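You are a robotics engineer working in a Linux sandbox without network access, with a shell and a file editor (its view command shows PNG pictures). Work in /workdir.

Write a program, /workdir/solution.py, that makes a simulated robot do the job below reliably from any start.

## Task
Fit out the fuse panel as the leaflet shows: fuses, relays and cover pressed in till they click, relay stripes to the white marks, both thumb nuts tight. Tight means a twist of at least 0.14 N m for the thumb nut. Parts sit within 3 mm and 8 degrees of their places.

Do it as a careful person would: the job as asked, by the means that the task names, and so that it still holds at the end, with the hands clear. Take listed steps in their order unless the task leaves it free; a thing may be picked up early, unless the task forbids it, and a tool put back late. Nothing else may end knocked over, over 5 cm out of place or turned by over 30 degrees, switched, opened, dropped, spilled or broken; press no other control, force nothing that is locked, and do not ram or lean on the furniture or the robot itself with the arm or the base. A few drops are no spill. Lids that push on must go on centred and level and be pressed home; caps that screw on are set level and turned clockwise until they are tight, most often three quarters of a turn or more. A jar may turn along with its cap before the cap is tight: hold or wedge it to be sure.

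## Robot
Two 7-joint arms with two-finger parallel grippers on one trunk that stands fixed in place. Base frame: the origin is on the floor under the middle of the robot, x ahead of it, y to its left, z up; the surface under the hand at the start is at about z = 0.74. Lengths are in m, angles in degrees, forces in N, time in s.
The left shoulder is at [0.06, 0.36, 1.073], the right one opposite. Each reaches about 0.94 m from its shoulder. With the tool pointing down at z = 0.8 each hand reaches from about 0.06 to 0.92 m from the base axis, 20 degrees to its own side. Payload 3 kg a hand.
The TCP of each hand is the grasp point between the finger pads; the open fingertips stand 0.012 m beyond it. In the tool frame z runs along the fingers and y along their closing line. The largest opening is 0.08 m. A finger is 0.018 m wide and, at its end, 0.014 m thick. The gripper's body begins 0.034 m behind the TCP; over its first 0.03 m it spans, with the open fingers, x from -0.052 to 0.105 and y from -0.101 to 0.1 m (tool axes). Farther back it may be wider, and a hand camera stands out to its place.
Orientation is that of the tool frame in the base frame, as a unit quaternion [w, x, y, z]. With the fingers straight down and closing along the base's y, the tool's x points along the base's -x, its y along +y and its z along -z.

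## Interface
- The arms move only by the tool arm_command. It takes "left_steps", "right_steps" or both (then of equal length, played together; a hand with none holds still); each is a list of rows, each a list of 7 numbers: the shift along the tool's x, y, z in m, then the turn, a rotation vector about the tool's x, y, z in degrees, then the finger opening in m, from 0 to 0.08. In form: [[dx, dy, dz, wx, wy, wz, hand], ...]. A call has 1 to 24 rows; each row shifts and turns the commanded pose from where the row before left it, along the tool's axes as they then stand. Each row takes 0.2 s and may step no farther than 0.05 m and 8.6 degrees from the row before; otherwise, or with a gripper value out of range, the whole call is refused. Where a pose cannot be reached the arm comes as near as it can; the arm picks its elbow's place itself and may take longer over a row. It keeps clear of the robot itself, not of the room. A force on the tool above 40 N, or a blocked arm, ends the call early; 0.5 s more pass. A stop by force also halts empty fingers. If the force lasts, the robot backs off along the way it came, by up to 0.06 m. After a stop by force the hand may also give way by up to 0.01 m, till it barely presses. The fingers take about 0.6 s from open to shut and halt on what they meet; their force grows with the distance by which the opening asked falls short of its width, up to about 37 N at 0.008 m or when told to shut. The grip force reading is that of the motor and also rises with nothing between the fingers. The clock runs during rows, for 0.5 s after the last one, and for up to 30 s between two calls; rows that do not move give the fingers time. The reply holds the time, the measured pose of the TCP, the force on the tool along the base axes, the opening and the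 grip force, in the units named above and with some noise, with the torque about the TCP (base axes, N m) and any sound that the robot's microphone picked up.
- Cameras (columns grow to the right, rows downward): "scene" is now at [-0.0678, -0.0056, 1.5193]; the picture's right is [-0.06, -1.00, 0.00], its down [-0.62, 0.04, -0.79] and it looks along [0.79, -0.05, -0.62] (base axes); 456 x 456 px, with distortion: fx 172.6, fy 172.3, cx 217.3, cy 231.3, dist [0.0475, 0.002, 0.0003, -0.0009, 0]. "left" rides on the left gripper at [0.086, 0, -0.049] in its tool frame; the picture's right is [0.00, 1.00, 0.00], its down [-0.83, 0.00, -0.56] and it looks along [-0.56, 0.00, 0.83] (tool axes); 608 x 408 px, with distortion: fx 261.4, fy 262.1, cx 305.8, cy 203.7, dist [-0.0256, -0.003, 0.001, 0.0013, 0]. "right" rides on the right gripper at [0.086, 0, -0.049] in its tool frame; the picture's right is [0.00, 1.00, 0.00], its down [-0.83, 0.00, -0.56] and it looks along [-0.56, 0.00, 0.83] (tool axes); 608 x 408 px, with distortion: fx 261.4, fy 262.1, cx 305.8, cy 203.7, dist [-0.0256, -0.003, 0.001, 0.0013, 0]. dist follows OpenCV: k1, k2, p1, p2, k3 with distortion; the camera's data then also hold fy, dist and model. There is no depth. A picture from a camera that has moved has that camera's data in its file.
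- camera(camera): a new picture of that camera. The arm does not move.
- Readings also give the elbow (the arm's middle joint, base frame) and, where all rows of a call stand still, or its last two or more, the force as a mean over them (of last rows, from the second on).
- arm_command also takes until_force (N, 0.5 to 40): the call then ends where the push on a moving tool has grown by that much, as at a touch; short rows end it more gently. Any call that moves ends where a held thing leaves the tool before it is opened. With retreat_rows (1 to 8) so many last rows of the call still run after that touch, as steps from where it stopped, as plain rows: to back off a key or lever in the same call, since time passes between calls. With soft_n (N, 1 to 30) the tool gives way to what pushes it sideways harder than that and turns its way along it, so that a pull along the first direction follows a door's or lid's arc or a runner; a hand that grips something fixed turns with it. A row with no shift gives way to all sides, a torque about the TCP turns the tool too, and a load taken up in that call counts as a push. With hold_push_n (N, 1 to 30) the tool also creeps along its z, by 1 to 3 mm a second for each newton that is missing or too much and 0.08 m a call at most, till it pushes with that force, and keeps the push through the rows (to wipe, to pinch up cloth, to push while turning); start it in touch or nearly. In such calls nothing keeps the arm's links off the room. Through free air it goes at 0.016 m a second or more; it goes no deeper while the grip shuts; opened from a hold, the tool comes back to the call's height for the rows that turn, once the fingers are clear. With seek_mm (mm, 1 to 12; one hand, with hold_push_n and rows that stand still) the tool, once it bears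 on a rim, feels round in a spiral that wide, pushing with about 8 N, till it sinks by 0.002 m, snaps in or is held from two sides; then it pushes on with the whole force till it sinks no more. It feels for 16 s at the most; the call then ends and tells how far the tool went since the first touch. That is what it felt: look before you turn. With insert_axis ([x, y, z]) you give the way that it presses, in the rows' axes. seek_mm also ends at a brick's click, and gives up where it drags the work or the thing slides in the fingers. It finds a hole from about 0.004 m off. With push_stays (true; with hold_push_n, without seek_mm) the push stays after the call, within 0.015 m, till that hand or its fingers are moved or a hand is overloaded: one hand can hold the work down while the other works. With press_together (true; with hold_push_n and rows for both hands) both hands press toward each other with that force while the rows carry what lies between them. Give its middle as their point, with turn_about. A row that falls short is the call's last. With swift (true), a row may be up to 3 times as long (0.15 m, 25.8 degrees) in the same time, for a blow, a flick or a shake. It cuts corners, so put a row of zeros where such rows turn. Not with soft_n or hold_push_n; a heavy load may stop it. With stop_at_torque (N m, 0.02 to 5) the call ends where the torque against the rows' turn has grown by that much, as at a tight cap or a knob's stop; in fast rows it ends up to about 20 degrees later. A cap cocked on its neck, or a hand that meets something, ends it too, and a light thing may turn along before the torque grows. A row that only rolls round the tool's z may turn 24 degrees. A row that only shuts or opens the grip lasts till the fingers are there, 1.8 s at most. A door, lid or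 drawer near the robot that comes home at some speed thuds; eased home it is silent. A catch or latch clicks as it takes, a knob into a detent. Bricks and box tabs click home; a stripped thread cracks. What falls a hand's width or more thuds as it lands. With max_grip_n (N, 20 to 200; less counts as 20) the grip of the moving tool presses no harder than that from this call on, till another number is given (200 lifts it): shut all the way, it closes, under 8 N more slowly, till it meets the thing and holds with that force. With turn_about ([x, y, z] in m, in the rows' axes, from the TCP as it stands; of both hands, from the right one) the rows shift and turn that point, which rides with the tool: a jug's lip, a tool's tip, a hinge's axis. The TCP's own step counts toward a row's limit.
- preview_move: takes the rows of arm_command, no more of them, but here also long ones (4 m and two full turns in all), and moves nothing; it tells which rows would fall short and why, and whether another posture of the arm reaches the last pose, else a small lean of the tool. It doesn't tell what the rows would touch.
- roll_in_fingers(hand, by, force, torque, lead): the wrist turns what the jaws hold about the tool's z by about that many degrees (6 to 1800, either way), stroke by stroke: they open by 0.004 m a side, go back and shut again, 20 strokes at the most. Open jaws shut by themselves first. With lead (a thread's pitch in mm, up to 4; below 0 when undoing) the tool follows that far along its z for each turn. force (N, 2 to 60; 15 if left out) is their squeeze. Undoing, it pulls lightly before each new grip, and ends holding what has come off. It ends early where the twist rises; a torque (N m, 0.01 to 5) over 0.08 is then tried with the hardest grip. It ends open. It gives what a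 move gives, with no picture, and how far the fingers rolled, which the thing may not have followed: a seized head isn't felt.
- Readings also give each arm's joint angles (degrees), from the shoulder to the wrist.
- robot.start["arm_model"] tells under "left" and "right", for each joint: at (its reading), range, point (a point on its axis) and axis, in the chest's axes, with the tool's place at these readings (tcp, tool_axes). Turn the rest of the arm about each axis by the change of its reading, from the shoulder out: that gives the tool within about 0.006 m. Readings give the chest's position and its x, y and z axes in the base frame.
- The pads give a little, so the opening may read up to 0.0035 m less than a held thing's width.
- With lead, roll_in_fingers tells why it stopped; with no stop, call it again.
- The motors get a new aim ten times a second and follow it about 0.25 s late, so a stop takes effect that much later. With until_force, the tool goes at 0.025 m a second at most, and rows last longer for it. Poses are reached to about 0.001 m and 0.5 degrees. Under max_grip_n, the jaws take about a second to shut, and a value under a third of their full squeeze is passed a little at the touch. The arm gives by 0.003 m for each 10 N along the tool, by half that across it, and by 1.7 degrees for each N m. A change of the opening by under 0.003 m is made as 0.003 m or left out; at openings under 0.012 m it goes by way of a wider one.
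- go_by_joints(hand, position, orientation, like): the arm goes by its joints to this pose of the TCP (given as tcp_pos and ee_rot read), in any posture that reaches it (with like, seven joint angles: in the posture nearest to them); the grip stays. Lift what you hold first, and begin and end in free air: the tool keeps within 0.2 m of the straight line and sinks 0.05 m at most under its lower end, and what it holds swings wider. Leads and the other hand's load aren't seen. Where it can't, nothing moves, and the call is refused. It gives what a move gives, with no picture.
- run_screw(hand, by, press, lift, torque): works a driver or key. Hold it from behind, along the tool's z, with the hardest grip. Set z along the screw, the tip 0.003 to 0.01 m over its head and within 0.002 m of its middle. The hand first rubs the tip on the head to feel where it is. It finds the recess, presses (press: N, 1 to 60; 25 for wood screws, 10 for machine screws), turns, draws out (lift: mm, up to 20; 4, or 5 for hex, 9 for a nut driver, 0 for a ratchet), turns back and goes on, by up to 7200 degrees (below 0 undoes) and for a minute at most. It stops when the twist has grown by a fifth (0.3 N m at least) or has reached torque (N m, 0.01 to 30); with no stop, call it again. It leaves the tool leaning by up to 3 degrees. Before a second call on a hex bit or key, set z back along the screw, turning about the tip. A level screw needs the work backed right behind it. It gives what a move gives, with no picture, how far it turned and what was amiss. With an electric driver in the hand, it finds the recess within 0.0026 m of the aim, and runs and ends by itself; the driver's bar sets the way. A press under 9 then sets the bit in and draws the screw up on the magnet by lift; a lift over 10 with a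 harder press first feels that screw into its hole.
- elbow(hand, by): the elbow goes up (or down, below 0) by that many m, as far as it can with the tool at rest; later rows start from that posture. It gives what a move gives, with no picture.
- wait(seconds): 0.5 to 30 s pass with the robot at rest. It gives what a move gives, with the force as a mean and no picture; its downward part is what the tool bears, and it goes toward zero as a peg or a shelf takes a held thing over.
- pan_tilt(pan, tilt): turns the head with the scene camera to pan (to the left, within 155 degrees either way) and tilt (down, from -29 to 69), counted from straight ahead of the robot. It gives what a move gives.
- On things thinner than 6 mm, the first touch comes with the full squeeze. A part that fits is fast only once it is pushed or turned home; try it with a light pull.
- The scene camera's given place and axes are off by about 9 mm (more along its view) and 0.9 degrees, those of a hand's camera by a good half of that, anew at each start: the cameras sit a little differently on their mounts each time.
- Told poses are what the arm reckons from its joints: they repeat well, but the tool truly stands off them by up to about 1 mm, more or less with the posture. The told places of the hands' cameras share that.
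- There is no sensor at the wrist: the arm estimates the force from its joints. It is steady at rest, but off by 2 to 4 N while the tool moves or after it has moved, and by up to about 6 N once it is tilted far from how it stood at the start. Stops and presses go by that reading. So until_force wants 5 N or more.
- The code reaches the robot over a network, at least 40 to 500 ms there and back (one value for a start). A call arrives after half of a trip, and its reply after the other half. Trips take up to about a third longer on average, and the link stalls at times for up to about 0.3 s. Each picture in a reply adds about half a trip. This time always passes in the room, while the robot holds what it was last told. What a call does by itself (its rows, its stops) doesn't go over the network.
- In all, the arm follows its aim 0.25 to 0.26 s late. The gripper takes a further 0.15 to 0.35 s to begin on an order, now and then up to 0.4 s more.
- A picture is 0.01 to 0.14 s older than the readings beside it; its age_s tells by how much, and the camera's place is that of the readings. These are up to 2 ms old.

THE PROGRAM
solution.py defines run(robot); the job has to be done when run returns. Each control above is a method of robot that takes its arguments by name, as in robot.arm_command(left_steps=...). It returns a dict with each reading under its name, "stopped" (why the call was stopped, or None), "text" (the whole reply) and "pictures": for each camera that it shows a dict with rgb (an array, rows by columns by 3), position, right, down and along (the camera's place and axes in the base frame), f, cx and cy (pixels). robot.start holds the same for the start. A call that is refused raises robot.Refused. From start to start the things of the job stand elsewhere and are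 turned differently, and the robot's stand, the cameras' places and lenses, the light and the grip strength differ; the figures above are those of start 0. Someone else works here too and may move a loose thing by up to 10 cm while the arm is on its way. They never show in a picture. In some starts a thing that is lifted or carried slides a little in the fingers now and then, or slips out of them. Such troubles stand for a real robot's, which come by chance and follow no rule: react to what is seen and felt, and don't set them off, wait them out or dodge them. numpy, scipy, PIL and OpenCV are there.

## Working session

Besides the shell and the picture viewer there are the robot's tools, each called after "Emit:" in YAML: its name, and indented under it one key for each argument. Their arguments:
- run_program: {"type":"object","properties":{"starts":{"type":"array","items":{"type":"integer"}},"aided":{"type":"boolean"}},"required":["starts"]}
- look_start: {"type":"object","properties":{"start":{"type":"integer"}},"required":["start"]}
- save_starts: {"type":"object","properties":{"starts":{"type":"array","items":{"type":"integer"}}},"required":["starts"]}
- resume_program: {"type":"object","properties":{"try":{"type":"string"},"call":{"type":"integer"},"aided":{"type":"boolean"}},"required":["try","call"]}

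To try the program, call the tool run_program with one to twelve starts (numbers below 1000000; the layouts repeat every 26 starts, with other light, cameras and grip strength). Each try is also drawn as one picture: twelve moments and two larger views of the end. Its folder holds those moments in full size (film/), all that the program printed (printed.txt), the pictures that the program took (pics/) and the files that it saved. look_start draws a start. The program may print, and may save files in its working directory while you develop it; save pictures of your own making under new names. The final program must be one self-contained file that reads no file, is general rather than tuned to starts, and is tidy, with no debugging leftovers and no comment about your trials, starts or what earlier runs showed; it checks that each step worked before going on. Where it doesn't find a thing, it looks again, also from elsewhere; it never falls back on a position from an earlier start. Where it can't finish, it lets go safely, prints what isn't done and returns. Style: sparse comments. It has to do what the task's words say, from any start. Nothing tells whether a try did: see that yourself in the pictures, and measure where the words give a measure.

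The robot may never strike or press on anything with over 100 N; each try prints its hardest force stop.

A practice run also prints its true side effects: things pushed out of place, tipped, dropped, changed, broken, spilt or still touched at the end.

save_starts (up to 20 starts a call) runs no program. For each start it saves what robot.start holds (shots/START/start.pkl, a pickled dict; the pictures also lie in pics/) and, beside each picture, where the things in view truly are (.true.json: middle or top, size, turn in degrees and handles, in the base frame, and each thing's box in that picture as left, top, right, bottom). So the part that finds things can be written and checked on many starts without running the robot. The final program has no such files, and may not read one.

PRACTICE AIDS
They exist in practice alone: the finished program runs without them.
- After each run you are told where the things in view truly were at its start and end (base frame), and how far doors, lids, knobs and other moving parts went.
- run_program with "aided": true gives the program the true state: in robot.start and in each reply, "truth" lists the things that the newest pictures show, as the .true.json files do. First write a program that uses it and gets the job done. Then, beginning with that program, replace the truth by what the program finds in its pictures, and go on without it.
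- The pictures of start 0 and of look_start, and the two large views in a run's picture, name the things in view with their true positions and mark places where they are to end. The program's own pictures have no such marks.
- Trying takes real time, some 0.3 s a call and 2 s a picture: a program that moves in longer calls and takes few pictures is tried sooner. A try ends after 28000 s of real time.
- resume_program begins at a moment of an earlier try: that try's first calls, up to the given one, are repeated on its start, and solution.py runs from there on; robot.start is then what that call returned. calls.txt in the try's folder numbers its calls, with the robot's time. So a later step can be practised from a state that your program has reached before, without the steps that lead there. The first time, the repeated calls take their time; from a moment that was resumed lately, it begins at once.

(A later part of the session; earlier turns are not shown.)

```bash
cd /workdir; cat src/e_find.py
```

```text
# ---------------------------------------------------------------- finding parts

CUBE = frame(Rotation.create_group('O').as_matrix())
LYING, ON_EDGE, UPRIGHT = turn(Y, 90), turn(X, 90), turn(X, 180)
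LEVEL = np.array([0.01, 0.01, 0.004, 4, 4, 25])
RESTING = np.array([0.01, 0.01, 0.0003, 0.2, 0.2, 25])
FREE = np.array([0.01, 0.01, 0.01, 20, 20, 25])
STEADY = np.array([0.0005, 0.0003, 0.0005, 0.3, 0.5, 0.3])
SLIDING = np.array([0.005, 0.0003, 0.004, 0.4, 10, 0.4])
DOUBTFUL, LIKELY, SURE = 0.25, 0.4, 0.65


class Kind:
    """A sort of part.

    rests, yaws: the ways it can lie. twins: turns that leave its body looking alike.
    alike: turns that leave it fitting. downs: its axes that may point down when it is put aside.
    grips: frames with y along a line that the jaws can close on, and the half size of what they meet.
    """

    def __init__(self, name, shape, rests, yaws, twins, alike, downs, grips):
        self.name, self.family, self.shape = name, name.split()[-1], shape
        self.twins, self.alike = np.reshape(twins, (-1, 4, 4)), np.reshape(alike, (-1, 4, 4))
        self.downs, self.grips = np.array(downs), grips
        self.body = Shape(shape.pieces[0], pitch=10 if self.family == 'cover' else 5)
        self.paint, self.half = shape.pieces[0].paint.split()[-1], shape.pieces[0].half
        self.rests = np.array([turn(Z, yaw) @ rest for rest in rests for yaw in yaws])
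        self.off_centre = -0.022 if self.family == 'cover' else 0  # keeps its end in the camera's view
        self.usual = {'fuse': 1.15, 'relay': 0.7, 'nut': 0.75}.get(self.family, 0.55)
        self.height = -carry(rests[0], shape.corners)[:, 2].min()


def plug_grips(shape):
    x, y, z = shape.pieces[0].half
    blades = 5.85 * MM
    return [(np.eye(4), (x, y, z)), (turn(Z, 90), (y, x, z)),
            (shift(blades * Z) @ ON_EDGE, (0.55 * x, z + blades, 0.55 * y))]


def fuse(colour):
    shape = fuse_shape('shaded ' + colour if 'shaded ' + colour in PAINTS else colour)
    return Kind(colour + ' fuse', shape, [LYING, ON_EDGE, UPRIGHT], range(0, 180, 30), turn(X, [0, 90, 180, 270]),
                turn(Z, [0, 180]), [X, -X], plug_grips(shape))


def relay(colour):
    shape = relay_shape(colour)
    return Kind(colour + ' relay', shape, [LYING, turn(Y, 65), turn(Y, 115)], range(0, 180, 22), CUBE,
                np.eye(4), [X, -X, Y, -Y], plug_grips(shape))


FUSES = {colour: fuse(colour) for colour in ('green', 'yellow', 'orange', 'blue', 'red')}
RELAYS = {colour: relay(colour) for colour in ('black', 'blue', 'brown')}
THUMB_NUT = Kind('thumb nut', NUT, [UPRIGHT, LYING], range(0, 180, 30), turn(X, [0, 180]),
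                 turn(Z, np.arange(0, 360, 20)), [Z],
                 [(turn(Z, yaw), (0.006, 0.0102, 0.0045)) for yaw in range(0, 180, 20)]
                 + [(shift(2 * MM * Z) @ ON_EDGE, (0.006, 0.0065, 0.006))])
MAIN_LINK = Kind('copper link', LINK, [UPRIGHT], [0], np.eye(4), turn(Z, [0, 180]), [Z],
                 [(np.eye(4), LINK.pieces[0].half)])
FUSE_COVER = Kind('fuse cover', COVER, [UPRIGHT], [0], np.eye(4), turn(Z, [0, 180]), [Z],
                  [(np.eye(4), COVER.pieces[0].half)])


class Part:
    """A part on the table; or, with the width that it is gripped by, in the frame of the tool that holds it."""

    def __init__(self, kind, pose, merit=0.0, width=0.0):
        self.kind, self.pose, self.merit, self.width = kind, pose, merit, width

    @property
    def boxes(self):
        return self.kind.shape.boxes.at(self.pose)

    def clashes(self, boxes):
        """Whether its core reaches into the boxes."""
        return boxes.clearance(carry(self.pose, grid(*[[-0.6, 0, 0.6]] * 3) * self.kind.half)).min() < -MM


def best_views(views, point, screens, count=4):
    ring = point + grid([-0.008, 0.008], [-0.008, 0.008], [0.003])
    worth = [view.sees(ring, screens).mean() ** 2 * unit(spot(view.pose) - point)[2] / view.grain(point)
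             for view in views]
    return [views[i] for i in np.argsort(worth)[::-1][:count] if worth[i] > 0.25 * max(worth)]


def focus(views, kind, point, floor):
    """The point near this one at which the kind's paint gathers in all the views."""
    points = grid(point[0] + span(0.015, 0.003), point[1] + span(0.015, 0.003),
                  floor + kind.height + np.arange(0, 0.031, 0.003))
    ball = grid(*[span(0.0081, 0.004)] * 2, [0])
    ball = ball[length(ball) < 0.01]
    agreement = -2 * (points[:, 2] - floor)
    for view in views:
        cloud = points[:, None] + 1.4 * ball @ view.pose[:3, :3].T
        agreement += view.sample(view.paint(kind.paint), cloud).mean(1) / len(views)
    return points[agreement.argmax()]


def laid_flat(poses, shape, floor):
    """The poses tipped onto their lowest face and set on the floor."""
    axes = poses[np.arange(len(poses)), :3, np.abs(poses[:, 2, :3]).argmax(1)]
    lean = np.cross(axes * np.sign(axes[:, 2:]), Z)
    poses = frame((spin(unit(lean) * np.arcsin(length(lean))[:, None]) @ poses)[:, :3, :3], spot(poses))
    return shift((floor - carry(poses, shape.corners)[..., 2].min(1))[:, None] * Z) @ poses


def refine(views, kind, poses, slack, screens, floor):
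    """Fit the body, then choose between the turns that leave it looking alike and fit the whole."""
    def fitted(shape, poses, reaches, count):
        if slack is RESTING:
            poses = laid_flat(poses, shape, floor)
        poses = poses[np.argsort(-rate(views, shape, poses, screens))[:count]]
        poses = align(views, shape, poses, slack, np.array(reaches) * MM, screens, floor=floor)
        merits = rate(views, shape, poses, screens)
        return Part(kind, poses[merits.argmax()], merits.max() / kind.usual)

    return fitted(kind.shape, fitted(kind.body, poses, [5, 4, 3, 2, 1.5], 6).pose @ kind.twins, [3, 2, 1.5, 1], 5)


def identify(views, kind, guess, floor, screens):
    """The part of this kind that best explains the views near the guessed pose."""
    screens = screens.near(spot(guess), 0.12)
    views = best_views(views, spot(guess), screens)
    if not views:
        return Part(kind, guess, -1)
    if kind.family in ('link', 'cover'):
        poses = shift(grid([-4, 0, 4], [-4, 0, 4], [0]) * MM) @ guess
    else:
        poses = np.vstack([shift(focus(views, kind, spot(guess), floor)) @ kind.rests, guess[None]])
    poses = align(views, kind.body, poses, LEVEL, np.array([6, 5, 4]) * MM, screens, floor=floor)
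    poses = poses[np.argsort(-rate(views, kind.body, poses, screens))[:6]]
    flat = refine(views, kind, poses, RESTING, screens, floor)
    leaning = refine(views, kind, poses, FREE, screens, floor)
    propped = screens.clearance(carry(leaning.pose, kind.shape.points)).min() < 3 * MM
    leaning.merit -= 0.08 if propped else 0.22
    part = max(flat, leaning, key=lambda part: part.merit)
    if kind.family == 'fuse':
        part.merit /= 0.65 + 0.35 * ramp(abs(part.pose[2, 0]), 0.2, 0.7)  # on its edge or end it shows less
    return part


def follow(view, part, screens):
    """The part as one more view shows it, at the height it is known to have; None if it has left its place."""
    shape, screens = part.kind.shape, screens.near(spot(part.pose), 0.12)
    pose = align([view], shape, part.pose, [0.002, 0.002, 0.0003, 1, 1, 2], np.array([2.5, 2, 1.5, 1]) * MM, screens)
    merit = rate([view], shape, pose, screens)[0] / part.kind.usual
    shown = view.sees(carry(part.pose, shape.face_points), screens).mean()
    return Part(part.kind, pose[0], merit) if merit > 0.3 * part.merit * shown - 0.05 else None


def find_held(view, load):
    """The load's pose in the tool's frame as the view shows it; it can slide and pivot between the pads."""
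    def fitted(poses, slack, reaches):
        return align([view], shape, poses, slack, np.array(reaches) * MM, axes=view.tool)

    shape, expected = load.kind.shape, view.tool @ load.pose
    slid = view.tool @ shift(grid([-5, 0, 5], [0], [-4, 0, 4]) * MM) @ load.pose
    slid = fitted(slid, SLIDING, [3, 2.5, 2, 1.5])
    slid = slid[np.argsort(-rate([view], shape, slid))[:2]]
    if load.kind.family == 'relay':
        slid = (slid[:, None] @ turn(Z, [0, 90, 180, 270])).reshape(-1, 4, 4)
    poses = np.vstack([fitted(expected, STEADY, [2.5, 2, 1.5, 1, 0.7]), fitted(slid, SLIDING, [1.5, 1, 0.7, 0.7])])
    merits = rate([view], shape, poses) / load.kind.usual
    merits[1:] -= 0.15 + 0.008 * np.minimum(degrees_from(poses[1:, :3, 2] @ expected[:3, 2]), 15)
    return Part(load.kind, inverse(view.tool) @ poses[merits.argmax()], merits.max(), load.width)


def brightness(views, points):
    seen = np.array([view.frames(points) for view in views])
    light = np.array([view.sample(view.hsv(), points)[..., 2] for view in views])
    return ((light * seen).sum(0) + 0.07) / (seen.sum(0) + 0.1)


def find_leaflet(views, panel):
    """By its two dark drawings, then by where its print lies still between the views."""
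    patches = [grid([0], np.r_[-178:-90:20], [30, 45, 60]), grid([0], np.r_[-35:50:20], [30, 45, 60]),
               np.vstack([grid([0], [-198, -78, -62, 72], [25, 45, 65]), grid([0], np.r_[-180:50:40], [9])])]
    poses = panel @ shift(grid(0.23 + span(0.1, 0.007), span(0.3, 0.007), [0]))
    levels = [brightness(views, carry(poses @ SLOPE, patch * MM)).mean(1) for patch in patches]
    steps = grid(span(0.018, 0.002), [0], span(8, 1))
    poses = poses[(levels[2] - np.maximum(*levels[:2])).argmax()] @ shift(steps * X) @ turn(Z, steps[:, 2])
    points = carry(poses @ SLOPE, grid([0], np.r_[-195:195:5], np.r_[15:150:6]) * MM)
    prints = np.array([view.sample(view.rgb[..., 1] - cv2.blur(view.rgb[..., 1], (15, 15)), points)
                       * view.frames(points) for view in views])
    pose = poses[((prints.sum(0) ** 2).sum(1) / (prints ** 2).sum((0, 2))).argmax()]
    spots = grid([0], np.r_[-202:74:2], np.r_[15:80:3]) * MM
    ink = ramp(brightness(views, carry(pose @ SLOPE, spots)), 0.6, 0.4) + 1e-9
    return pose @ shift(np.clip(ink @ spots[:, 1] / ink.sum() + 0.0685, -0.008, 0.008) * Y)


class Bench:
    """What is known of the things on the table."""

    def __init__(self, panel, table):
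        self.panel, self.table = panel, table
        self.stands, self.rest, self.leaflet = Boxes(), Boxes(), Boxes()
        self.loose, self.fitted = [], []

    def fixtures(self):
        if self.panel is None:
            return Boxes()
        return sum((part.boxes for part in self.fitted), (PANEL.boxes + LOOM).at(self.panel) + self.stands + self.leaflet)

    def obstacles(self, without=None):
        return sum((part.boxes for part in self.loose if part is not without), self.fixtures())

    def floor(self, point):
        """Height of the table, or of the top of the panel or link rest if the point is well over that."""
        ledges = boxes_of(PANEL.pieces[:2]).at(self.panel) + self.rest
        over = (np.abs(carry(ledges.back, point)) < ledges.halves[:, 0] - 0.004)[:, :2].all(1)
        return (spot(ledges.poses)[over, 2] + ledges.halves[over, 0, 2]).max(initial=self.table)

    def identify(self, views, kind, guess):
        fixtures = self.fixtures()
        part = identify(views, kind, guess, self.floor(spot(guess)), fixtures)
        centre = spot(part.pose)
        if part.clashes(self.stands) or fixtures.clearance(centre) < -2 * MM or centre[2] > self.table + 0.07:
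            part.merit = -1
        if boxes_of([p for p in PANEL.pieces if p.paint == kind.paint]).at(self.panel).clearance(centre) < 0.012:
            part.merit -= 0.45
        return part

    def find_stands(self, views):
        overhead, self.stands = Overhead(views, self.table), Boxes()
        self.leaflet = LEAFLET.at(find_leaflet(views, self.panel))
        for shape in (FUSE_RACK, RELAY_RACK, LINK_REST):
            pose, _ = overhead.locate(shape.pieces[:1], 0, range(-90, 90, 5), self.fixtures())
            pose = align(best_views(views, spot(pose) + 0.02 * Z, Boxes()), shape, pose,
                         [0.01, 0.01, 1e-4, 0.01, 0.01, 5], np.array([6, 4, 2, 2]) * MM)[0]
            self.stands += shape.boxes.at(pose)
        self.rest = LINK_REST.boxes.at(pose)

    def search(self, views, overhead, kind, count):
        """Parts of this kind, the surest first."""
        fixtures = self.fixtures()
        if kind is FUSE_COVER:
            guesses = [overhead.locate(COVER.pieces, 0.005, range(-90, 90, 5), fixtures)[0] @ shift(0.015 * Z)]
        elif kind is MAIN_LINK:
            guesses = [overhead.locate(LINK.pieces[:1], height, range(-90, 90, 8), rim=0.007)[0]
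                       for height in (0.0155, 0.0015, 0.031)]
        else:
            guesses = [shift(point) for height in (max(kind.height, 0.008), 0.035)
                       for point in overhead.blobs(kind.paint, height, fixtures)[:count + 3]]
        parts = []
        for guess in guesses:
            if all(length((spot(guess) - spot(part.pose))[:2]) > 0.02 for part in parts if part.merit > 0.7):
                parts.append(self.identify(views, kind, guess @ UPRIGHT))
        return parts

    def take_stock(self, views, wanted):
        """Find the wanted parts afresh; where two are seen in one place, the surer one counts."""
        overhead = Overhead(views, self.table)
        found = [part for kind in dict.fromkeys(wanted) for part in self.search(views, overhead, kind, wanted.count(kind))]
        self.loose = []
        for part in sorted(found, key=lambda part: -part.merit):
            if part.merit > DOUBTFUL and not any(part.clashes(other.boxes) for other in self.loose):
                if part.merit > SURE or len(self.of_kind(part.kind)) < wanted.count(part.kind):
                    self.loose.append(part)

    def known(self, part):
        return any(part.clashes(other.boxes) for other in self.loose if other.merit > SURE)

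    def forget(self, part):
        self.loose = [other for other in self.loose if other is not part]

    def of_kind(self, kind):
        return [part for part in self.loose if part.kind is kind]
```

```bash
cd /workdir; cat src/f_plan.py
```

```text
# ---------------------------------------------------------------- planning

class Seat:
    """A part's place on the panel: x, y, z of its body's middle, and its yaw.

    Heights over that: entry, where it first can touch the panel; mouth, below which it has found its way
    in; proud, where the hand may let go. play: how far off it may be offered. All in mm.
    """

    def __init__(self, name, kind, place, yaw, entry, mouth, proud, play):
        self.name, self.kind = name, kind
        self.pose = shift(np.multiply(place, MM)) @ turn(Z, yaw) @ UPRIGHT
        self.entry, self.mouth, self.proud, self.play = entry * MM, mouth * MM, proud * MM, play * MM


# In the leaflet's order.
SEATS = [
    *[Seat(f'{colour} relay {i + 1}', RELAYS[colour], (*RELAY_SOCKETS[i], 44), 90, 10, 9.6, 0, 2)
      for i, colour in enumerate(('black', 'blue', 'black', 'brown'))],
    *[Seat(f'{colour} fuse {i + 1}', FUSES[colour], (*FUSE_SLOTS[i], 44.5), 90, 10.5, 10.8, 0, 2.3)
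      for i, colour in enumerate(('green', 'yellow', 'orange', 'yellow', 'blue', 'green', 'red', 'yellow'))],
    Seat('main link', MAIN_LINK, (*np.mean(STUDS, 0), 30.5), 0, 11, 7.8, 5, 1.4),
    *[Seat(f'thumb nut {i + 1}', THUMB_NUT, (*stud, 40.5), 0, 8, 10, 5, 1.4) for i, stud in enumerate(STUDS)],
    Seat('fuse cover', FUSE_COVER, (0, 0, 41), 90, 35, 4.8, 0, 2.3)]

BODY_CLOUD = np.vstack([HAND.skin(0.016), WRIST.skin(0.06)])
PAD = grid(np.r_[-7.5:8:3], [0], np.r_[-4.5:12:1]) * MM
LEANS = np.vstack([downward(0, np.arange(-42, 21, 2)), downward() @ turn(X, [-22, -11, 11, 22])])
HOVER = 0.045
EASY_GRIP = 1.8
Grasp = collections.namedtuple('Grasp', 'score arm tool opening load')


def finger_cloud(opening):
    return np.vstack([finger_boxes(opening).skin(0.01), finger_tips(opening).skin(0.0036)])


def grasps(part, floor, face, half, askew):
    """Tool poses that put the pads on a pair of the part's faces, and the area in mm2 that they'd meet."""
    target, tools = part.pose @ face, []
    line = target[:3, 1]
    lines = [line, unit(line * [1, 1, 0])][:1 + (abs(line[2]) > 0.08)]
    offsets = {'nut': [0], 'link': [0, 8, -8], 'cover': [22, -22, 60, -60]}.get(
        part.kind.family, [0, 5, -5] if askew else [0, 5, -5, 8.5, -8.5, 10.5, -10.5])
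    bites = [-4, 2, 5, 8] if askew else [-12, -9, -6, -3, 0, 2, 4, 5.5, 7, 8.5]
    if askew:
        skews = span(45, 15) if part.kind.family in ('fuse', 'relay') else [0]
        lines = [(turn(Z, heading(line) + skew) @ turn(Y, slant))[:3, 0] for skew, slant in grid(skews, [0, -7, 7])]
    tips = finger_tips(2 * half[1] + 0.014).corners().reshape(-1, 3)
    for closing in [side * line for line in lines for side in (1, -1)]:
        down = unit(closing * closing[2] - Z)
        base = frame(np.c_[np.cross(closing, down), closing, down], spot(target))
        local = inverse(base) @ target
        square = (np.degrees(np.arctan2(local[2, 0], local[0, 0])) + 45) % 90 - 45
        pitches = [square] + [pitch for pitch in range(-40, 21, 10) if abs(pitch - square) > 4]
        pitch, along, bite = grid([-42, -30, -15, 0, 14, 23] if askew else pitches, offsets, bites).T
        depth = (8 - bite) * MM - np.abs(local[2, :3]) @ half
        poses = base @ shift(np.c_[along * MM, 0 * along, depth]) @ turn(Y, -pitch) @ shift(-8 * MM * Z)
        sunk = np.maximum(floor - carry(poses, tips)[..., 2].min(1), 0)
        poses = shift(sunk[:, None] * down / down[2]) @ poses
        tools.append(poses[np.unique(np.c_[pitch, along, np.round(spot(poses)[:, 2] / MM)], True, axis=0)[1]])
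    tools, areas = np.vstack(tools), []
    for side in (1, -1):
        margin = half - np.abs(carry(inverse(target) @ tools, PAD + side * half[1] * Y))
        areas.append(3 * (ramp(margin[..., 0], -MM, MM) * ramp(margin[..., 2], -MM, MM)).sum(1))
    areas = np.minimum(*areas)
    return tools[areas > 16], areas[areas > 16]


def end_on(held):
    """Whether a pad bears on the end that goes in; blades can bite into it and cling."""
    return np.abs(held[..., 1, 2]) > 0.5


def squared(held, face):
    """The part's pose in the tool's frame once the jaws have centred it."""
    target = held @ face
    line = target[:3, 1] * np.sign(target[1, 1])
    return frame((spin(np.cross(line, Y)) @ target)[:3, :3], spot(target) * [1, 0, 1]) @ inverse(face)


def best_lean(kind, held):
    """For loads: how far they are left from lying properly, in degrees, and the lean of the tool for that."""
    misfit = degrees_from(-((LEANS[:, None] @ held)[..., 2, :3] @ kind.downs.T).min(-1))
    return misfit.min(0), LEANS[misfit.argmin(0)]


def handover(load, margin=0.0):
    """The taking hand's pose in the giving hand's frame, to hold the load by its head; None if it can't."""
    kind, axis = load.kind, load.pose[:3, 2]
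    angle = degrees_from(axis[2])
    if angle < 84 or abs(axis[1]) > 0.15 or (axis[0] < 0 and angle < 170) or kind is MAIN_LINK:
        return None
    across = unit(np.cross(axis, Y))
    head = frame(np.c_[across, np.cross(axis, across), axis], spot(load.pose) - kind.half[2] * axis)
    if kind is THUMB_NUT:
        return head @ turn(Z, 90) @ shift(-2 * MM * Z) if angle > 170 else None
    if kind.family != 'relay' and abs(load.pose[1, 1]) < 0.9:
        return None
    takers = head @ shift(-np.outer([3, 4, 5], Z) * MM) @ turn(Y, -max(98 - angle, 0))
    gaps = (finger_boxes(load.width) + finger_tips(load.width)).gaps(takers, finger_cloud(load.width + 0.006))
    return takers[np.argmax(gaps > min(2 * MM, gaps.max() - 1e-6))] if gaps.max() > 1.2 * MM + margin else None


class Planner:
    def __init__(self, bench, arms):
        self.bench, self.arms = bench, arms

    def room(self, tools, opening, without=None, load=None):
        """For each tool pose, the least gap between the hand, with its load, and the things on the table."""
        obstacles, table = self.bench.obstacles(without), self.bench.table
        fingers = finger_cloud(opening)
        if load is not None:
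            fingers = np.vstack([fingers, load.boxes.skin(0.015)])
        lowest = [carry(tools, cloud)[..., 2].min(1) - table for cloud in (fingers, BODY_CLOUD)]
        return np.min([obstacles.gaps(tools, fingers, 0.03), obstacles.gaps(tools, BODY_CLOUD, 0.035) - 4 * MM,
                       np.maximum(5 * lowest[0], lowest[0]), lowest[1] - 3 * MM], 0)

    def seating(self, arm, load, seat):
        """The load's pose at its seat, turned to suit the arm; None if this grip can't put it there."""
        kind = load.kind
        if degrees_from(load.pose[2, 2]) > (4 if kind is THUMB_NUT else 16):
            return None
        if abs(spot(load.pose)[0] - kind.off_centre) > 0.012 or kind.family == 'fuse' and abs(load.pose[1, 1]) < 0.9:
            return None
        places = self.bench.panel @ seat.pose @ kind.alike
        tools = shift(seat.proud * Z) @ places @ inverse(load.pose)
        postures, strain = arm.chain.solve(tools)
        if kind is THUMB_NUT:
            strain += [0.05 * abs(arm.free_roll(posture)[0] - 10) for posture in postures]
        strain[self.room(tools, load.width + 0.008) < -0.3 * MM] = np.inf
        best = strain.argmin()
        return places[best] if np.isfinite(strain[best]) else None

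    def can_finish(self, arm, load, seat):
        """Whether the load can go to its seat from this grip, at once or by way of the other hand."""
        if self.seating(arm, load, seat) is not None:
            return True
        taker = handover(load)
        other = self.arms[arm is self.arms[0]]
        return taker is not None and self.seating(
            other, Part(load.kind, inverse(taker) @ load.pose, width=load.width), seat) is not None

    def options(self, part, failed, askew):
        """Ways to pick the part up, square to its faces or askew."""
        kind, options = part.kind, []
        skin = kind.shape.boxes.skin(0.004)
        floor = self.bench.table - 0.5 * MM if kind is MAIN_LINK else self.bench.floor(spot(part.pose)) + 1.8 * MM
        for face, half in kind.grips:
            if abs((part.pose @ face)[2, 1]) > 0.6:
                continue
            tools, areas = grasps(part, floor, face, np.array(half), askew)
            held = inverse(tools) @ part.pose
            x, y, z = np.moveaxis(np.abs(carry(held, skin)), -1, 0)
            widths = np.where(kind is THUMB_NUT, 2 * half[1], 2 * (y * (x < 0.011) * (z < 0.015)).max(1))
            rooms = np.empty((3, len(tools)))
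            for width in np.unique(np.round(widths, 3)):
                alike = np.round(widths, 3) == width
                rooms[:, alike] = [self.room(tools[alike], width + 2 * gap, part) / MM for gap in (0.007, 0.003, 0)]
            rooms = np.minimum(rooms[:2], rooms[2])
            ease = 0.4 * np.minimum(rooms, 4) + np.minimum(rooms, 0) + [[0.6], [0]]
            scores = (ease.max(0) + 0.6 * np.log2(np.minimum(areas, 160) / 25) - degrees_from(-tools[:, 2, 2]) / 40
                      - degrees_from(np.abs((held @ face)[:, 1, 1])) / 40 - 15 * np.abs(spot(held)[:, 0] - kind.off_centre)
                      - best_lean(kind, held)[0] / 25 - 1.3 * end_on(held))
            for pose in failed:
                distance, angle = apart(tools, pose)
                scores -= 1.5 * (distance < 0.02) * (angle < 25)
            usable = np.flatnonzero(rooms.max(0) > -3)
            if not len(usable):
                continue
            _, first, group = np.unique(np.round(tools[usable, :3, :3].reshape(-1, 9), 2), True, True, axis=0)
            for arm in self.arms:
                totals = scores[usable] - 0.4 * arm.chain.solve(tools[usable[first]])[1][group.ravel()]
                options += [Grasp(total, arm, tools[i], widths[i] + (0.014, 0.006)[ease[:, i].argmax()],
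                                  Part(kind, held[i] if askew else squared(held[i], face),
                                       width=widths[i] if askew else 2 * half[1]))
                            for total, i in zip(totals, usable) if np.isfinite(total)]
        return sorted(options, key=lambda option: -option.score)

    @staticmethod
    def reachable(grasp):
        return np.isfinite(grasp.arm.chain.solve(np.array([grasp.tool @ shift(-HOVER * Z), grasp.tool]))[1]).all()

    def grasp(self, part, seat=None, failed=()):
        """The best way to pick the part up, if possible one that leads on to the seat; None if there is none."""
        square = self.options(part, failed, False)
        best = next(filter(self.reachable, square[:60]), None)
        if best is None or best.score < EASY_GRIP:
            askew = next(filter(self.reachable, self.options(part, failed, True)[:60]), None)
            best = max(filter(None, (best, askew)), key=lambda option: option.score, default=None)
        onward = (option for option in square if seat and best and option.score > best.score - 2.2
                  and (option.load.pose[2, 2] > 0.95 or handover(option.load, 2 * MM) is not None))
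        return next((option for option in itertools.islice(onward, 40)
                     if self.reachable(option) and self.can_finish(option.arm, option.load, seat)), best)

    def grip_ease(self, part):
        grasp = self.grasp(part)
        return min(grasp.score, EASY_GRIP) if grasp else -9

    def crowded(self, part):
        """Whether the parts that go in before it would leave too little room to pick this one up."""
        bench = copy.copy(self.bench)
        turn_comes = max(i for i, seat in enumerate(SEATS) if seat.kind is part.kind)
        bench.fitted = [Part(seat.kind, bench.panel @ seat.pose) for seat in SEATS[:turn_comes]]
        if all(other.boxes.clearance(spot(part.pose)) > 0.125 for other in bench.fitted):
            return False
        later = Planner(bench, self.arms).grip_ease(part)
        return later < EASY_GRIP - 0.5 and later < self.grip_ease(part) - 0.5

    def blocker(self, part):
        """A loose neighbour that is in the way of gripping the part and can be moved."""
        bench, ease = copy.copy(self.bench), self.grip_ease(part)
        for other in self.bench.loose:
            if other is not part and other.kind is not MAIN_LINK and other.boxes.clearance(spot(part.pose)) < 0.11:
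                bench.loose = [thing for thing in self.bench.loose if thing is not other]
                if min(Planner(bench, self.arms).grip_ease(part), self.grip_ease(other)) > ease + 0.8:
                    return other

    def siding(self, arm):
        """A tool pose that puts the load down in the clear, lying the way that is easiest to take up."""
        load = arm.load
        lean = best_lean(load.kind, load.pose[None])[1][0]
        cloud = load.boxes.skin(0.015)
        lowest = carry(lean, np.vstack([cloud, finger_cloud(load.width + 0.02), BODY_CLOUD]))[:, 2].min()
        x, y, yaw = grid(np.r_[0.40:0.55:0.02], span(0.4, 0.02), range(0, 360, 30)).T
        tools = shift(np.c_[x, y, 0 * x + self.bench.table + MM - lowest]) @ turn(Z, yaw) @ lean
        costs = 4 * np.hypot(3 * (x - 0.46), y) - 60 * self.bench.obstacles().gaps(tools, cloud)
        costs += (tools @ load.pose)[:, 0, 2]
        best = np.argsort(costs)
        tools, costs = (a[np.r_[best[:40], best[40:1000:16]]] for a in (tools, costs))
        postures, strain = arm.chain.solve(tools)
        costs += 0.4 * strain + 10 * (self.room(tools, load.width + 0.02) < 0)
        return tools[costs.argmin()]

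    def lookouts(self, point, distance):
        """An arm and two poses from which its camera sees the point well, from different sides."""
        yaw, pitch = grid(range(0, 360, 30), [0, -22, 12]).T
        fixtures, best = self.bench.fixtures(), (np.inf, None, None)
        ring = point + grid([-0.015, 0.015], [-0.015, 0.015], [0.005])
        for arm in self.arms:
            tools = aimed(arm, point, distance, yaw, pitch)
            postures, strain = arm.chain.solve(tools)
            eyes = spot(tools @ arm.camera.mount)
            hidden = np.array([fixtures.hide(ring, eye).any(0).mean() for eye in eyes])
            costs = np.where(self.room(tools, 0.08) > 0.015, 0.5 * strain + np.abs(pitch) / 40 + 2 * hidden, np.inf)
            rays = unit(eyes - point)
            pairs = costs + costs[:, None] + np.abs(degrees_from(rays @ rays.T) - 55) / 10
            pairs += 0.02 * np.abs(postures - arm.joints).sum(1)[:, None]
            order = list(np.unravel_index(pairs.argmin(), pairs.shape))
            if pairs.min() < best[0]:
                best = pairs.min(), arm, tools[order]
        if best[1] is None:
            raise Setback('it is out of reach')
        return best[1:]

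    def clear_swing(self, arm, postures):
        """Whether the hand stays clear while the joints go evenly from each posture to the next."""
        path = np.vstack([np.linspace(a, b, int(np.abs(b - a).max() / 0.06) + 4) for a, b in zip(postures, postures[1:])])
        return self.room(arm.chain.forward(path)[0], arm.width, load=arm.load).min() > 0.018


def aimed(arm, point, distance, yaw, pitch):
    """The tool pose that has the point in the middle of the camera's picture."""
    camera = downward(yaw, pitch) @ arm.camera.mount
    return shift(point - distance * camera[..., :3, 2] - spot(camera)) @ downward(yaw, pitch)
```

```bash
cd /workdir; cat src/g_job.py
```

```text
# ---------------------------------------------------------------- the job

TABLE = 0.74
CRUISE = 0.88
FINGERTIP = 13.3 * MM
GIVE = 0.7 * MM  # of the arm, for each newton
THREAD = 2000  # degrees from the thread's start to the seat
MEETING = np.array([0.48, 0, 0.87])
# Camera shots for the left arm, mirrored for the right: x, y, distance, yaw, pitch.
WIDE_SHOTS = [[(0.54, 0.14, 0.36, 0, -20), (0.62, 0.42, 0.36, 0, -20), (0.76, 0.27, 0.33, -90, -25)],
              [(0.42, 0.12, 0.32, -40, -15), (0.50, 0.45, 0.34, 30, -15), (0.80, 0.42, 0.32, -20, -10)],
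              [(0.40, 0.30, 0.34, -90, -25), (0.66, 0.55, 0.34, 60, -15), (0.78, 0.10, 0.32, -70, -20)]]
PANEL_SHOTS = [(0.26, -100, 8), (0.28, -150, -30), (0.26, 10, 8)]
NUDGES = np.array([(0, 0, 0), (1, 0, 0), (-1, 0, 0), (0, 0.6, 0), (0, -0.6, 0), (2, 0, 0), (-2, 0, 0),
                   (0.5, 0.6, 0), (-0.5, -0.6, 0), (0.5, -0.6, 0), (-0.5, 0.6, 0)])


class Job:
    def __init__(self, robot):
        state = dict(robot.start)
        self.arms = [Arm(robot, side, state) for side in ('left', 'right')]
        self.bench = Bench(None, TABLE)
        self.planner = Planner(self.bench, self.arms)
        self.todo, self.failed_grips, self.surveys = list(SEATS), [], 0

    def other(self, arm):
        return self.arms[arm is self.arms[0]]

    # -------- moving

    def travel(self, arm, goal):
        """Through free air, by way of greater heights and the parking place if need be."""
        def lifted(pose, level):
            return shift(max(level - spot(pose)[2], 0) * Z) @ pose

        distance, angle = apart(arm.pose, goal)
        if distance < 0.03 and angle < 12:
            return self.go(arm, goal)
        for start, end, detour in ((0, 0, 0), (CRUISE, 0, 0), (0, CRUISE, 0), (CRUISE, CRUISE, 0),
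                                   (CRUISE, CRUISE + 0.06, 0), (CRUISE, CRUISE, 1), (CRUISE + 0.06, CRUISE + 0.06, 1)):
            first, stops = lifted(arm.pose, start), [self.parking(arm)] * detour + [lifted(goal, end)]
            postures, strain = arm.chain.solve(np.array(stops))
            setting_out = arm.chain.descend(first[None], arm.joints[None], 8)[0]
            if np.isfinite(strain).all() and self.planner.clear_swing(arm, np.vstack([setting_out, postures])):
                self.go(arm, first)
                if all(arm.swing(stop, posture) for stop, posture in zip(stops, postures)):
                    return self.go(arm, goal)
                self.check_load(arm)
                arm.chain.refused += [goal] * (detour and start > CRUISE)
        raise Setback('no free way for the arm')

    def go(self, arm, goal):
        stopped = apart(arm.pose, goal)[0] > 2 * MM and arm.move(goal)
        self.check_load(arm)
        if stopped:
            raise Setback('the hand met something on its way')

    def check_load(self, arm):
        if arm.load and not arm.holds():
            self.bench.loose.append(Part(arm.load.kind, shift([*spot(arm.pose)[:2], self.bench.table])))
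            arm.load = None
            raise Setback('it slipped out of the fingers')

    @staticmethod
    def parking(arm):
        return shift([0.42, 0.42 * arm.sign, 1.02]) @ downward()

    def park(self, arm):
        if apart(arm.pose, self.parking(arm))[0] > 0.01:
            self.travel(arm, self.parking(arm))

    def bring(self, arm, goal):
        self.park(self.other(arm))
        self.travel(arm, goal)

    # -------- looking

    def shoot(self, shots):
        """Pictures from those of the shots (point, distance, yaw, pitch) that the arms can get to."""
        views = []
        for arm in self.arms:
            for point, distance, yaw, pitch in shots(arm.sign):
                with contextlib.suppress(Setback):
                    self.bring(arm, aimed(arm, np.array(point), distance, yaw * arm.sign, pitch))
                    views.append(arm.look())
        return views

    def survey(self):
        """Look the table over, from other places each time, and take stock."""
        bench, shots = self.bench, WIDE_SHOTS[self.surveys % len(WIDE_SHOTS)]
        self.surveys += 1
        if bench.panel is not None and shots is not WIDE_SHOTS[0]:
            shots = shots + WIDE_SHOTS[0]
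        for arm in self.arms:
            arm.grip(0.08)
        views = self.shoot(lambda side: [((x, y * side, TABLE), *rest) for x, y, *rest in shots])
        panel = bench.panel
        if panel is None:
            for arm in self.arms:
                arm.camera.balance(views)
            panel, clarity = Overhead(views, TABLE, 0.005).locate(PANEL.pieces[:2], 0, span(40, 2.5))
            if clarity < 0.3:
                raise Setback('the panel was not found')
        views += self.shoot(lambda side: [(carry(panel, [0.05, -0.03, 0.02]), *shot) for shot in PANEL_SHOTS])
        if bench.panel is None:
            bench.panel = calibrate(views, panel)
            bench.table = bench.panel[2, 3]
        bench.find_stands(views)
        bench.take_stock(views, [seat.kind for seat in self.todo])

    def inspect(self, part):
        """A close look from two sides; the part as it is found there or nearby, else None."""
        bench, kind = self.bench, part.kind
        for _ in range(3):
            distance = 0.25 if kind is FUSE_COVER or part.merit == 0 else 0.175
            arm, poses = self.planner.lookouts(spot(part.pose), distance)
            views = []
            for pose in poses:
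                self.bring(arm, pose)
                if arm.width < 0.07:
                    arm.grip(0.08)
                views.append(arm.look())
            bench.forget(part)
            seen = bench.identify(views, kind, part.pose)
            if seen.merit < LIKELY or bench.known(seen):
                overhead = Overhead(views, bench.table, centre=spot(part.pose), half=(0.2, 0.2))
                seen = max((thing for thing in bench.search(views, overhead, kind, 1) if not bench.known(thing)),
                           key=lambda thing: thing.merit, default=seen)
                if seen.merit < LIKELY or bench.known(seen):
                    return None
            if part.merit and apart(seen.pose, part.pose)[0] < 0.025:
                bench.loose.append(seen)
                return seen
            part = seen

    def find(self, kind):
        for surveys in range(4):
            for part in sorted(self.bench.of_kind(kind), key=lambda part: -part.merit):
                with contextlib.suppress(Setback):
                    if seen := self.inspect(part):
                        return seen
            if surveys < 3:
                self.survey()
        raise LookupError

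    def measure(self, arm):
        """See how the load sits in the fingers."""
        view = arm.look()
        self.check_load(arm)
        seen = find_held(view, arm.load)
        if seen.merit > 0.1:
            arm.load = seen
        return view

    # -------- handling

    def pick(self, part, seat=None):
        bench = self.bench
        grasp = self.planner.grasp(part, seat, self.failed_grips)
        if grasp is None:
            raise Setback('there is no room to grip it')
        arm, tool = grasp.arm, grasp.tool
        self.failed_grips.append(tool)
        self.bring(arm, tool @ shift(-HOVER * Z))
        arm.grip(grasp.opening)
        seen = follow(arm.look(), part, bench.fixtures())
        if seen is None:
            raise Setback('it has moved')
        tool = shift(spot(seen.pose) - spot(part.pose)) @ tool
        self.go(arm, tool @ shift(-0.025 * Z))
        if not arm.move(tool, step=0.004, until_force=8):
            arm.move(tool)
        if apart(arm.pose, tool)[0] > 4 * MM:
            self.go(arm, tool @ shift(-HOVER * Z))
            raise Setback('the fingers met something on their way down')
        held = shift((spot(inverse(arm.pose) @ tool)) * [1, 0, 1]) @ grasp.load.pose
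        arm.grip(0, max_grip_n=20 if end_on(held) else 200)
        if not 0.6 * grasp.load.width < arm.width < grasp.load.width + 5 * MM:
            arm.grip(grasp.opening)
            self.go(arm, tool @ shift(-HOVER * Z))
            raise Setback('the jaws missed it')
        bench.forget(part)
        arm.load = Part(part.kind, held, width=arm.width + MM)
        if arm.rise(0.014, step=0.004, until_force=25) and arm.holds():
            self.release(arm, grasp.opening - arm.width)
            raise Setback('it is stuck')
        self.go(arm, shift(0.02 * Z) @ arm.pose @ shift(-0.02 * Z))
        self.failed_grips.pop()
        return arm

    def release(self, arm, clearance, height=0.05):
        """Let go and draw back; the part counts as loose till it is known to be fitted."""
        load, arm.load = arm.load, None
        part = Part(load.kind, arm.pose @ load.pose, SURE)
        self.bench.loose.append(part)
        arm.grip(load.width + clearance)
        arm.rise(height, step=0.015)
        return part

    def lay_down(self, arm):
        tool = self.planner.siding(arm)
        self.bring(arm, shift(0.05 * Z) @ tool)
        self.go(arm, shift(0.012 * Z) @ tool)
        arm.move(tool, step=0.003, until_force=7)
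        self.check_load(arm)
        self.release(arm, 0.02)

    def hand_over(self, giver):
        """The two hands meet in a V with the load at its foot; the other one takes the head."""
        taker, relative = self.other(giver), handover(giver.load)
        spread = degrees_from(relative[2, 2])
        stance = turn(X, -giver.sign * (spread / 2 - 4)) @ downward(-90 * giver.sign)
        self.bring(giver, shift(MEETING + (spread - 98) * 0.8 * MM * Z) @ stance)
        self.measure(giver)
        relative = handover(giver.load)
        if relative is None:
            return giver
        goal, load = giver.pose @ relative, giver.load
        taker.grip(load.width + 0.018)
        self.travel(taker, goal @ shift(-0.07 * Z))
        try:
            self.go(taker, goal @ shift(-0.018 * Z))
            taker.move(goal, step=0.004, until_force=8)
            self.check_load(giver)
            if apart(taker.pose, goal)[0] > 3 * MM:
                raise Setback('the hands did not meet')
            held = inverse(taker.pose) @ giver.pose @ load.pose
            taker.grip(0, max_grip_n=200)
            if abs(taker.width + MM - load.width) > 4 * MM:
                raise Setback('the other hand missed it')
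        except Setback:
            taker.grip(load.width + 0.018)
            taker.move(goal @ shift(-0.08 * Z))
            raise
        held[1, 3] = 0
        giver.load, taker.load = None, Part(load.kind, held, width=taker.width + MM)
        giver.grip(load.width + 0.016)
        giver.move(giver.pose @ shift(-0.08 * Z))
        self.park(giver)
        self.measure(taker)
        return taker

    # -------- fitting

    def way_left(self, arm, seat):
        return (arm.pose @ arm.load.pose - self.bench.panel @ seat.pose)[2, 3]

    def offers(self, arm, seat):
        """Lower the load onto its seat, feeling about; yields at each touch in its mouth."""
        bench = self.bench
        for nudge in NUDGES * seat.play:
            seating = self.planner.seating(arm, arm.load, seat)
            if seating is None:
                raise Setback('it sits badly in the fingers')
            self.bring(arm, shift((seat.entry + 0.016) * Z) @ seating @ inverse(arm.load.pose))
            view = self.measure(arm)
            if apart(seating, arm.pose @ arm.load.pose)[1] > 10:
                continue
            offset = panel_offset(view, bench.panel, bench.fixtures() + arm.load.boxes.at(view.tool))
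            home = shift(offset) @ seating @ inverse(arm.load.pose) @ shift(nudge)
            if not arm.settle(shift((seat.entry + 0.004) * Z) @ home):
                arm.rise(-seat.entry - 0.006, step=0.003, until_force=7)
            self.check_load(arm)
            if self.way_left(arm, seat) < seat.mouth:
                yield
            if arm.rise(0.02, step=0.004, until_force=25) and arm.holds():
                self.release(arm, 0.009)
                raise Setback('it is stuck')
        raise Setback('it did not go onto its seat')

    def prod(self, arm, seat, force):
        """Press on the part with shut fingertips; whether it stands at the height of its place."""
        top = self.bench.panel @ seat.pose @ shift(-seat.kind.half[2] * Z)
        tool = shift(spot(top) + FINGERTIP * Z) @ downward(heading(-arm.pose[:3, 0]))
        arm.grip(0)
        self.go(arm, shift(0.016 * Z) @ tool)
        arm.rise(-0.022 - GIVE * force, step=0.003, until_force=force)
        height = arm.height - spot(tool)[2]
        arm.rise(0.05)
        return abs(height) < 3 * MM

    def press_in(self, arm, seat):
        def pressed(force):
            """Whether it clicks, or at least goes on in."""
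            if arm.clicks == clicks:
                arm.rise(-0.011 - GIVE * force, step=0.002, until_force=force)
            if arm.clicks == clicks:
                self.measure(arm)
            return arm.clicks > clicks or self.way_left(arm, seat) < 0.65 * seat.mouth

        clicks = arm.clicks
        for _ in self.offers(arm, seat):
            if pressed(24) and pressed(34):
                break
        part = self.release(arm, 0.009)
        if arm.clicks == clicks and not self.prod(arm, seat, 34) and arm.clicks == clicks:
            raise Setback('it did not click')
        return part

    def lay_link(self, arm, seat):
        next(self.offers(arm, seat))
        part = self.release(arm, 0.012, 0.035)
        if not self.prod(arm, seat, 8):
            raise Setback('it does not lie flat on its studs')
        return part

    def start_thread(self, arm, seat):
        """Turn the nut onto its stud, and try it with a light pull; where the stud's axis is."""
        for _ in self.offers(arm, seat):
            centre = spot(arm.load.pose)
            axis = carry(arm.pose, centre)
            arm.roll(min(arm.free_roll(arm.joints)[1], 270), 12, hold_push_n=5, turn_about=[*centre[:2], 0])
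            self.check_load(arm)
            start = arm.height
            arm.rise(0.009, step=0.002, until_force=7)
            if arm.height - start < 5 * MM:
                return axis

    def screw_on(self, arm, seat):
        """Run the nut down in strokes with a light grip, then try it slowly with the full one."""
        def stroke(squeeze, degrees, step, torque):
            """A fresh hold and a turn; how far it went before the twist grew by the torque."""
            arm.roll(-min(arm.free_roll(arm.joints)[0], degrees + 5), 22)
            arm.move(shift(centre) @ downward(heading(-arm.pose[:3, 0])))
            arm.grip(0, max_grip_n=squeeze)
            start, holding = arm.pose, abs(arm.width + MM - width) < 4 * MM
            stopped = holding and arm.roll(min(arm.free_roll(arm.joints)[1], degrees), step, stop_at_torque=torque)
            arm.grip(width + 0.008)
            if not holding:
                arm.rise(0.04)
                raise Setback('the nut is not on its stud')
            return (heading((inverse(start) @ arm.pose)[:3, 0]) + 10) % 360 - 10, stopped

        axis, width = self.start_thread(arm, seat), arm.load.width
        centre = np.r_[axis[:2], spot(self.bench.panel @ seat.pose)[2] + 7 * MM]
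        part, turned = self.release(arm, 0.008, 0), 0
        for _ in range(20):
            degrees, stopped = stroke(24, 280, 14, 0.28)
            turned += degrees
            if (stopped or turned > THREAD) and all(stroke(200, 30, 2.5, 0.24)[1] for _ in range(2)):
                arm.rise(0.04)
                if self.prod(arm, seat, 7):
                    return part
                arm.grip(width + 0.008)
        raise Setback('it did not screw down tight')

    def fit(self, seat):
        planner, part = self.planner, self.find(seat.kind)
        if planner.grip_ease(part) < 0 and (blocker := planner.blocker(part)):
            self.put_aside(blocker)
            return False
        arm = self.pick(part, seat)
        if planner.seating(arm, arm.load, seat) is None and planner.can_finish(arm, arm.load, seat):
            arm = self.hand_over(arm)
        if planner.seating(arm, arm.load, seat) is None:
            self.lay_down(arm)
            return False
        fitting = {MAIN_LINK: self.lay_link, THUMB_NUT: self.screw_on}.get(seat.kind, self.press_in)
        self.bench.forget(fitting(arm, seat))
        return True

    def put_aside(self, part):
        if part := self.inspect(part):
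            self.lay_down(self.pick(part))

    def stand_down(self):
        """Put down what is held and take the hands away."""
        for arm in sorted(self.arms, key=lambda arm: arm.load is not None):
            with contextlib.suppress(Setback):
                self.check_load(arm)
                if arm.load:
                    self.lay_down(arm)
            with contextlib.suppress(Setback):
                self.park(arm)

    def persist(self, step, attempts):
        """Try the step till it reports success."""
        for _ in range(attempts):
            try:
                if step() is not False:
                    return True
            except Setback:
                self.stand_down()
        return False

    def carry_out(self):
        if not self.persist(self.survey, 3):
            return
        for part in list(self.bench.loose):
            if part in self.bench.loose and self.planner.crowded(part):
                self.persist(lambda: self.put_aside(part), 1)
        while self.todo and self.persist(lambda: self.fit(self.todo[0]), 10):
            seat = self.todo.pop(0)
            self.bench.fitted.append(Part(seat.kind, self.bench.panel @ seat.pose))
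            self.failed_grips = []


def run(robot):
    job = Job(robot)
    with contextlib.suppress(LookupError):
        job.carry_out()
    job.stand_down()
    print('Not done: ' + ', '.join(seat.name for seat in job.todo) if job.todo else 'The panel is fitted out.')
```

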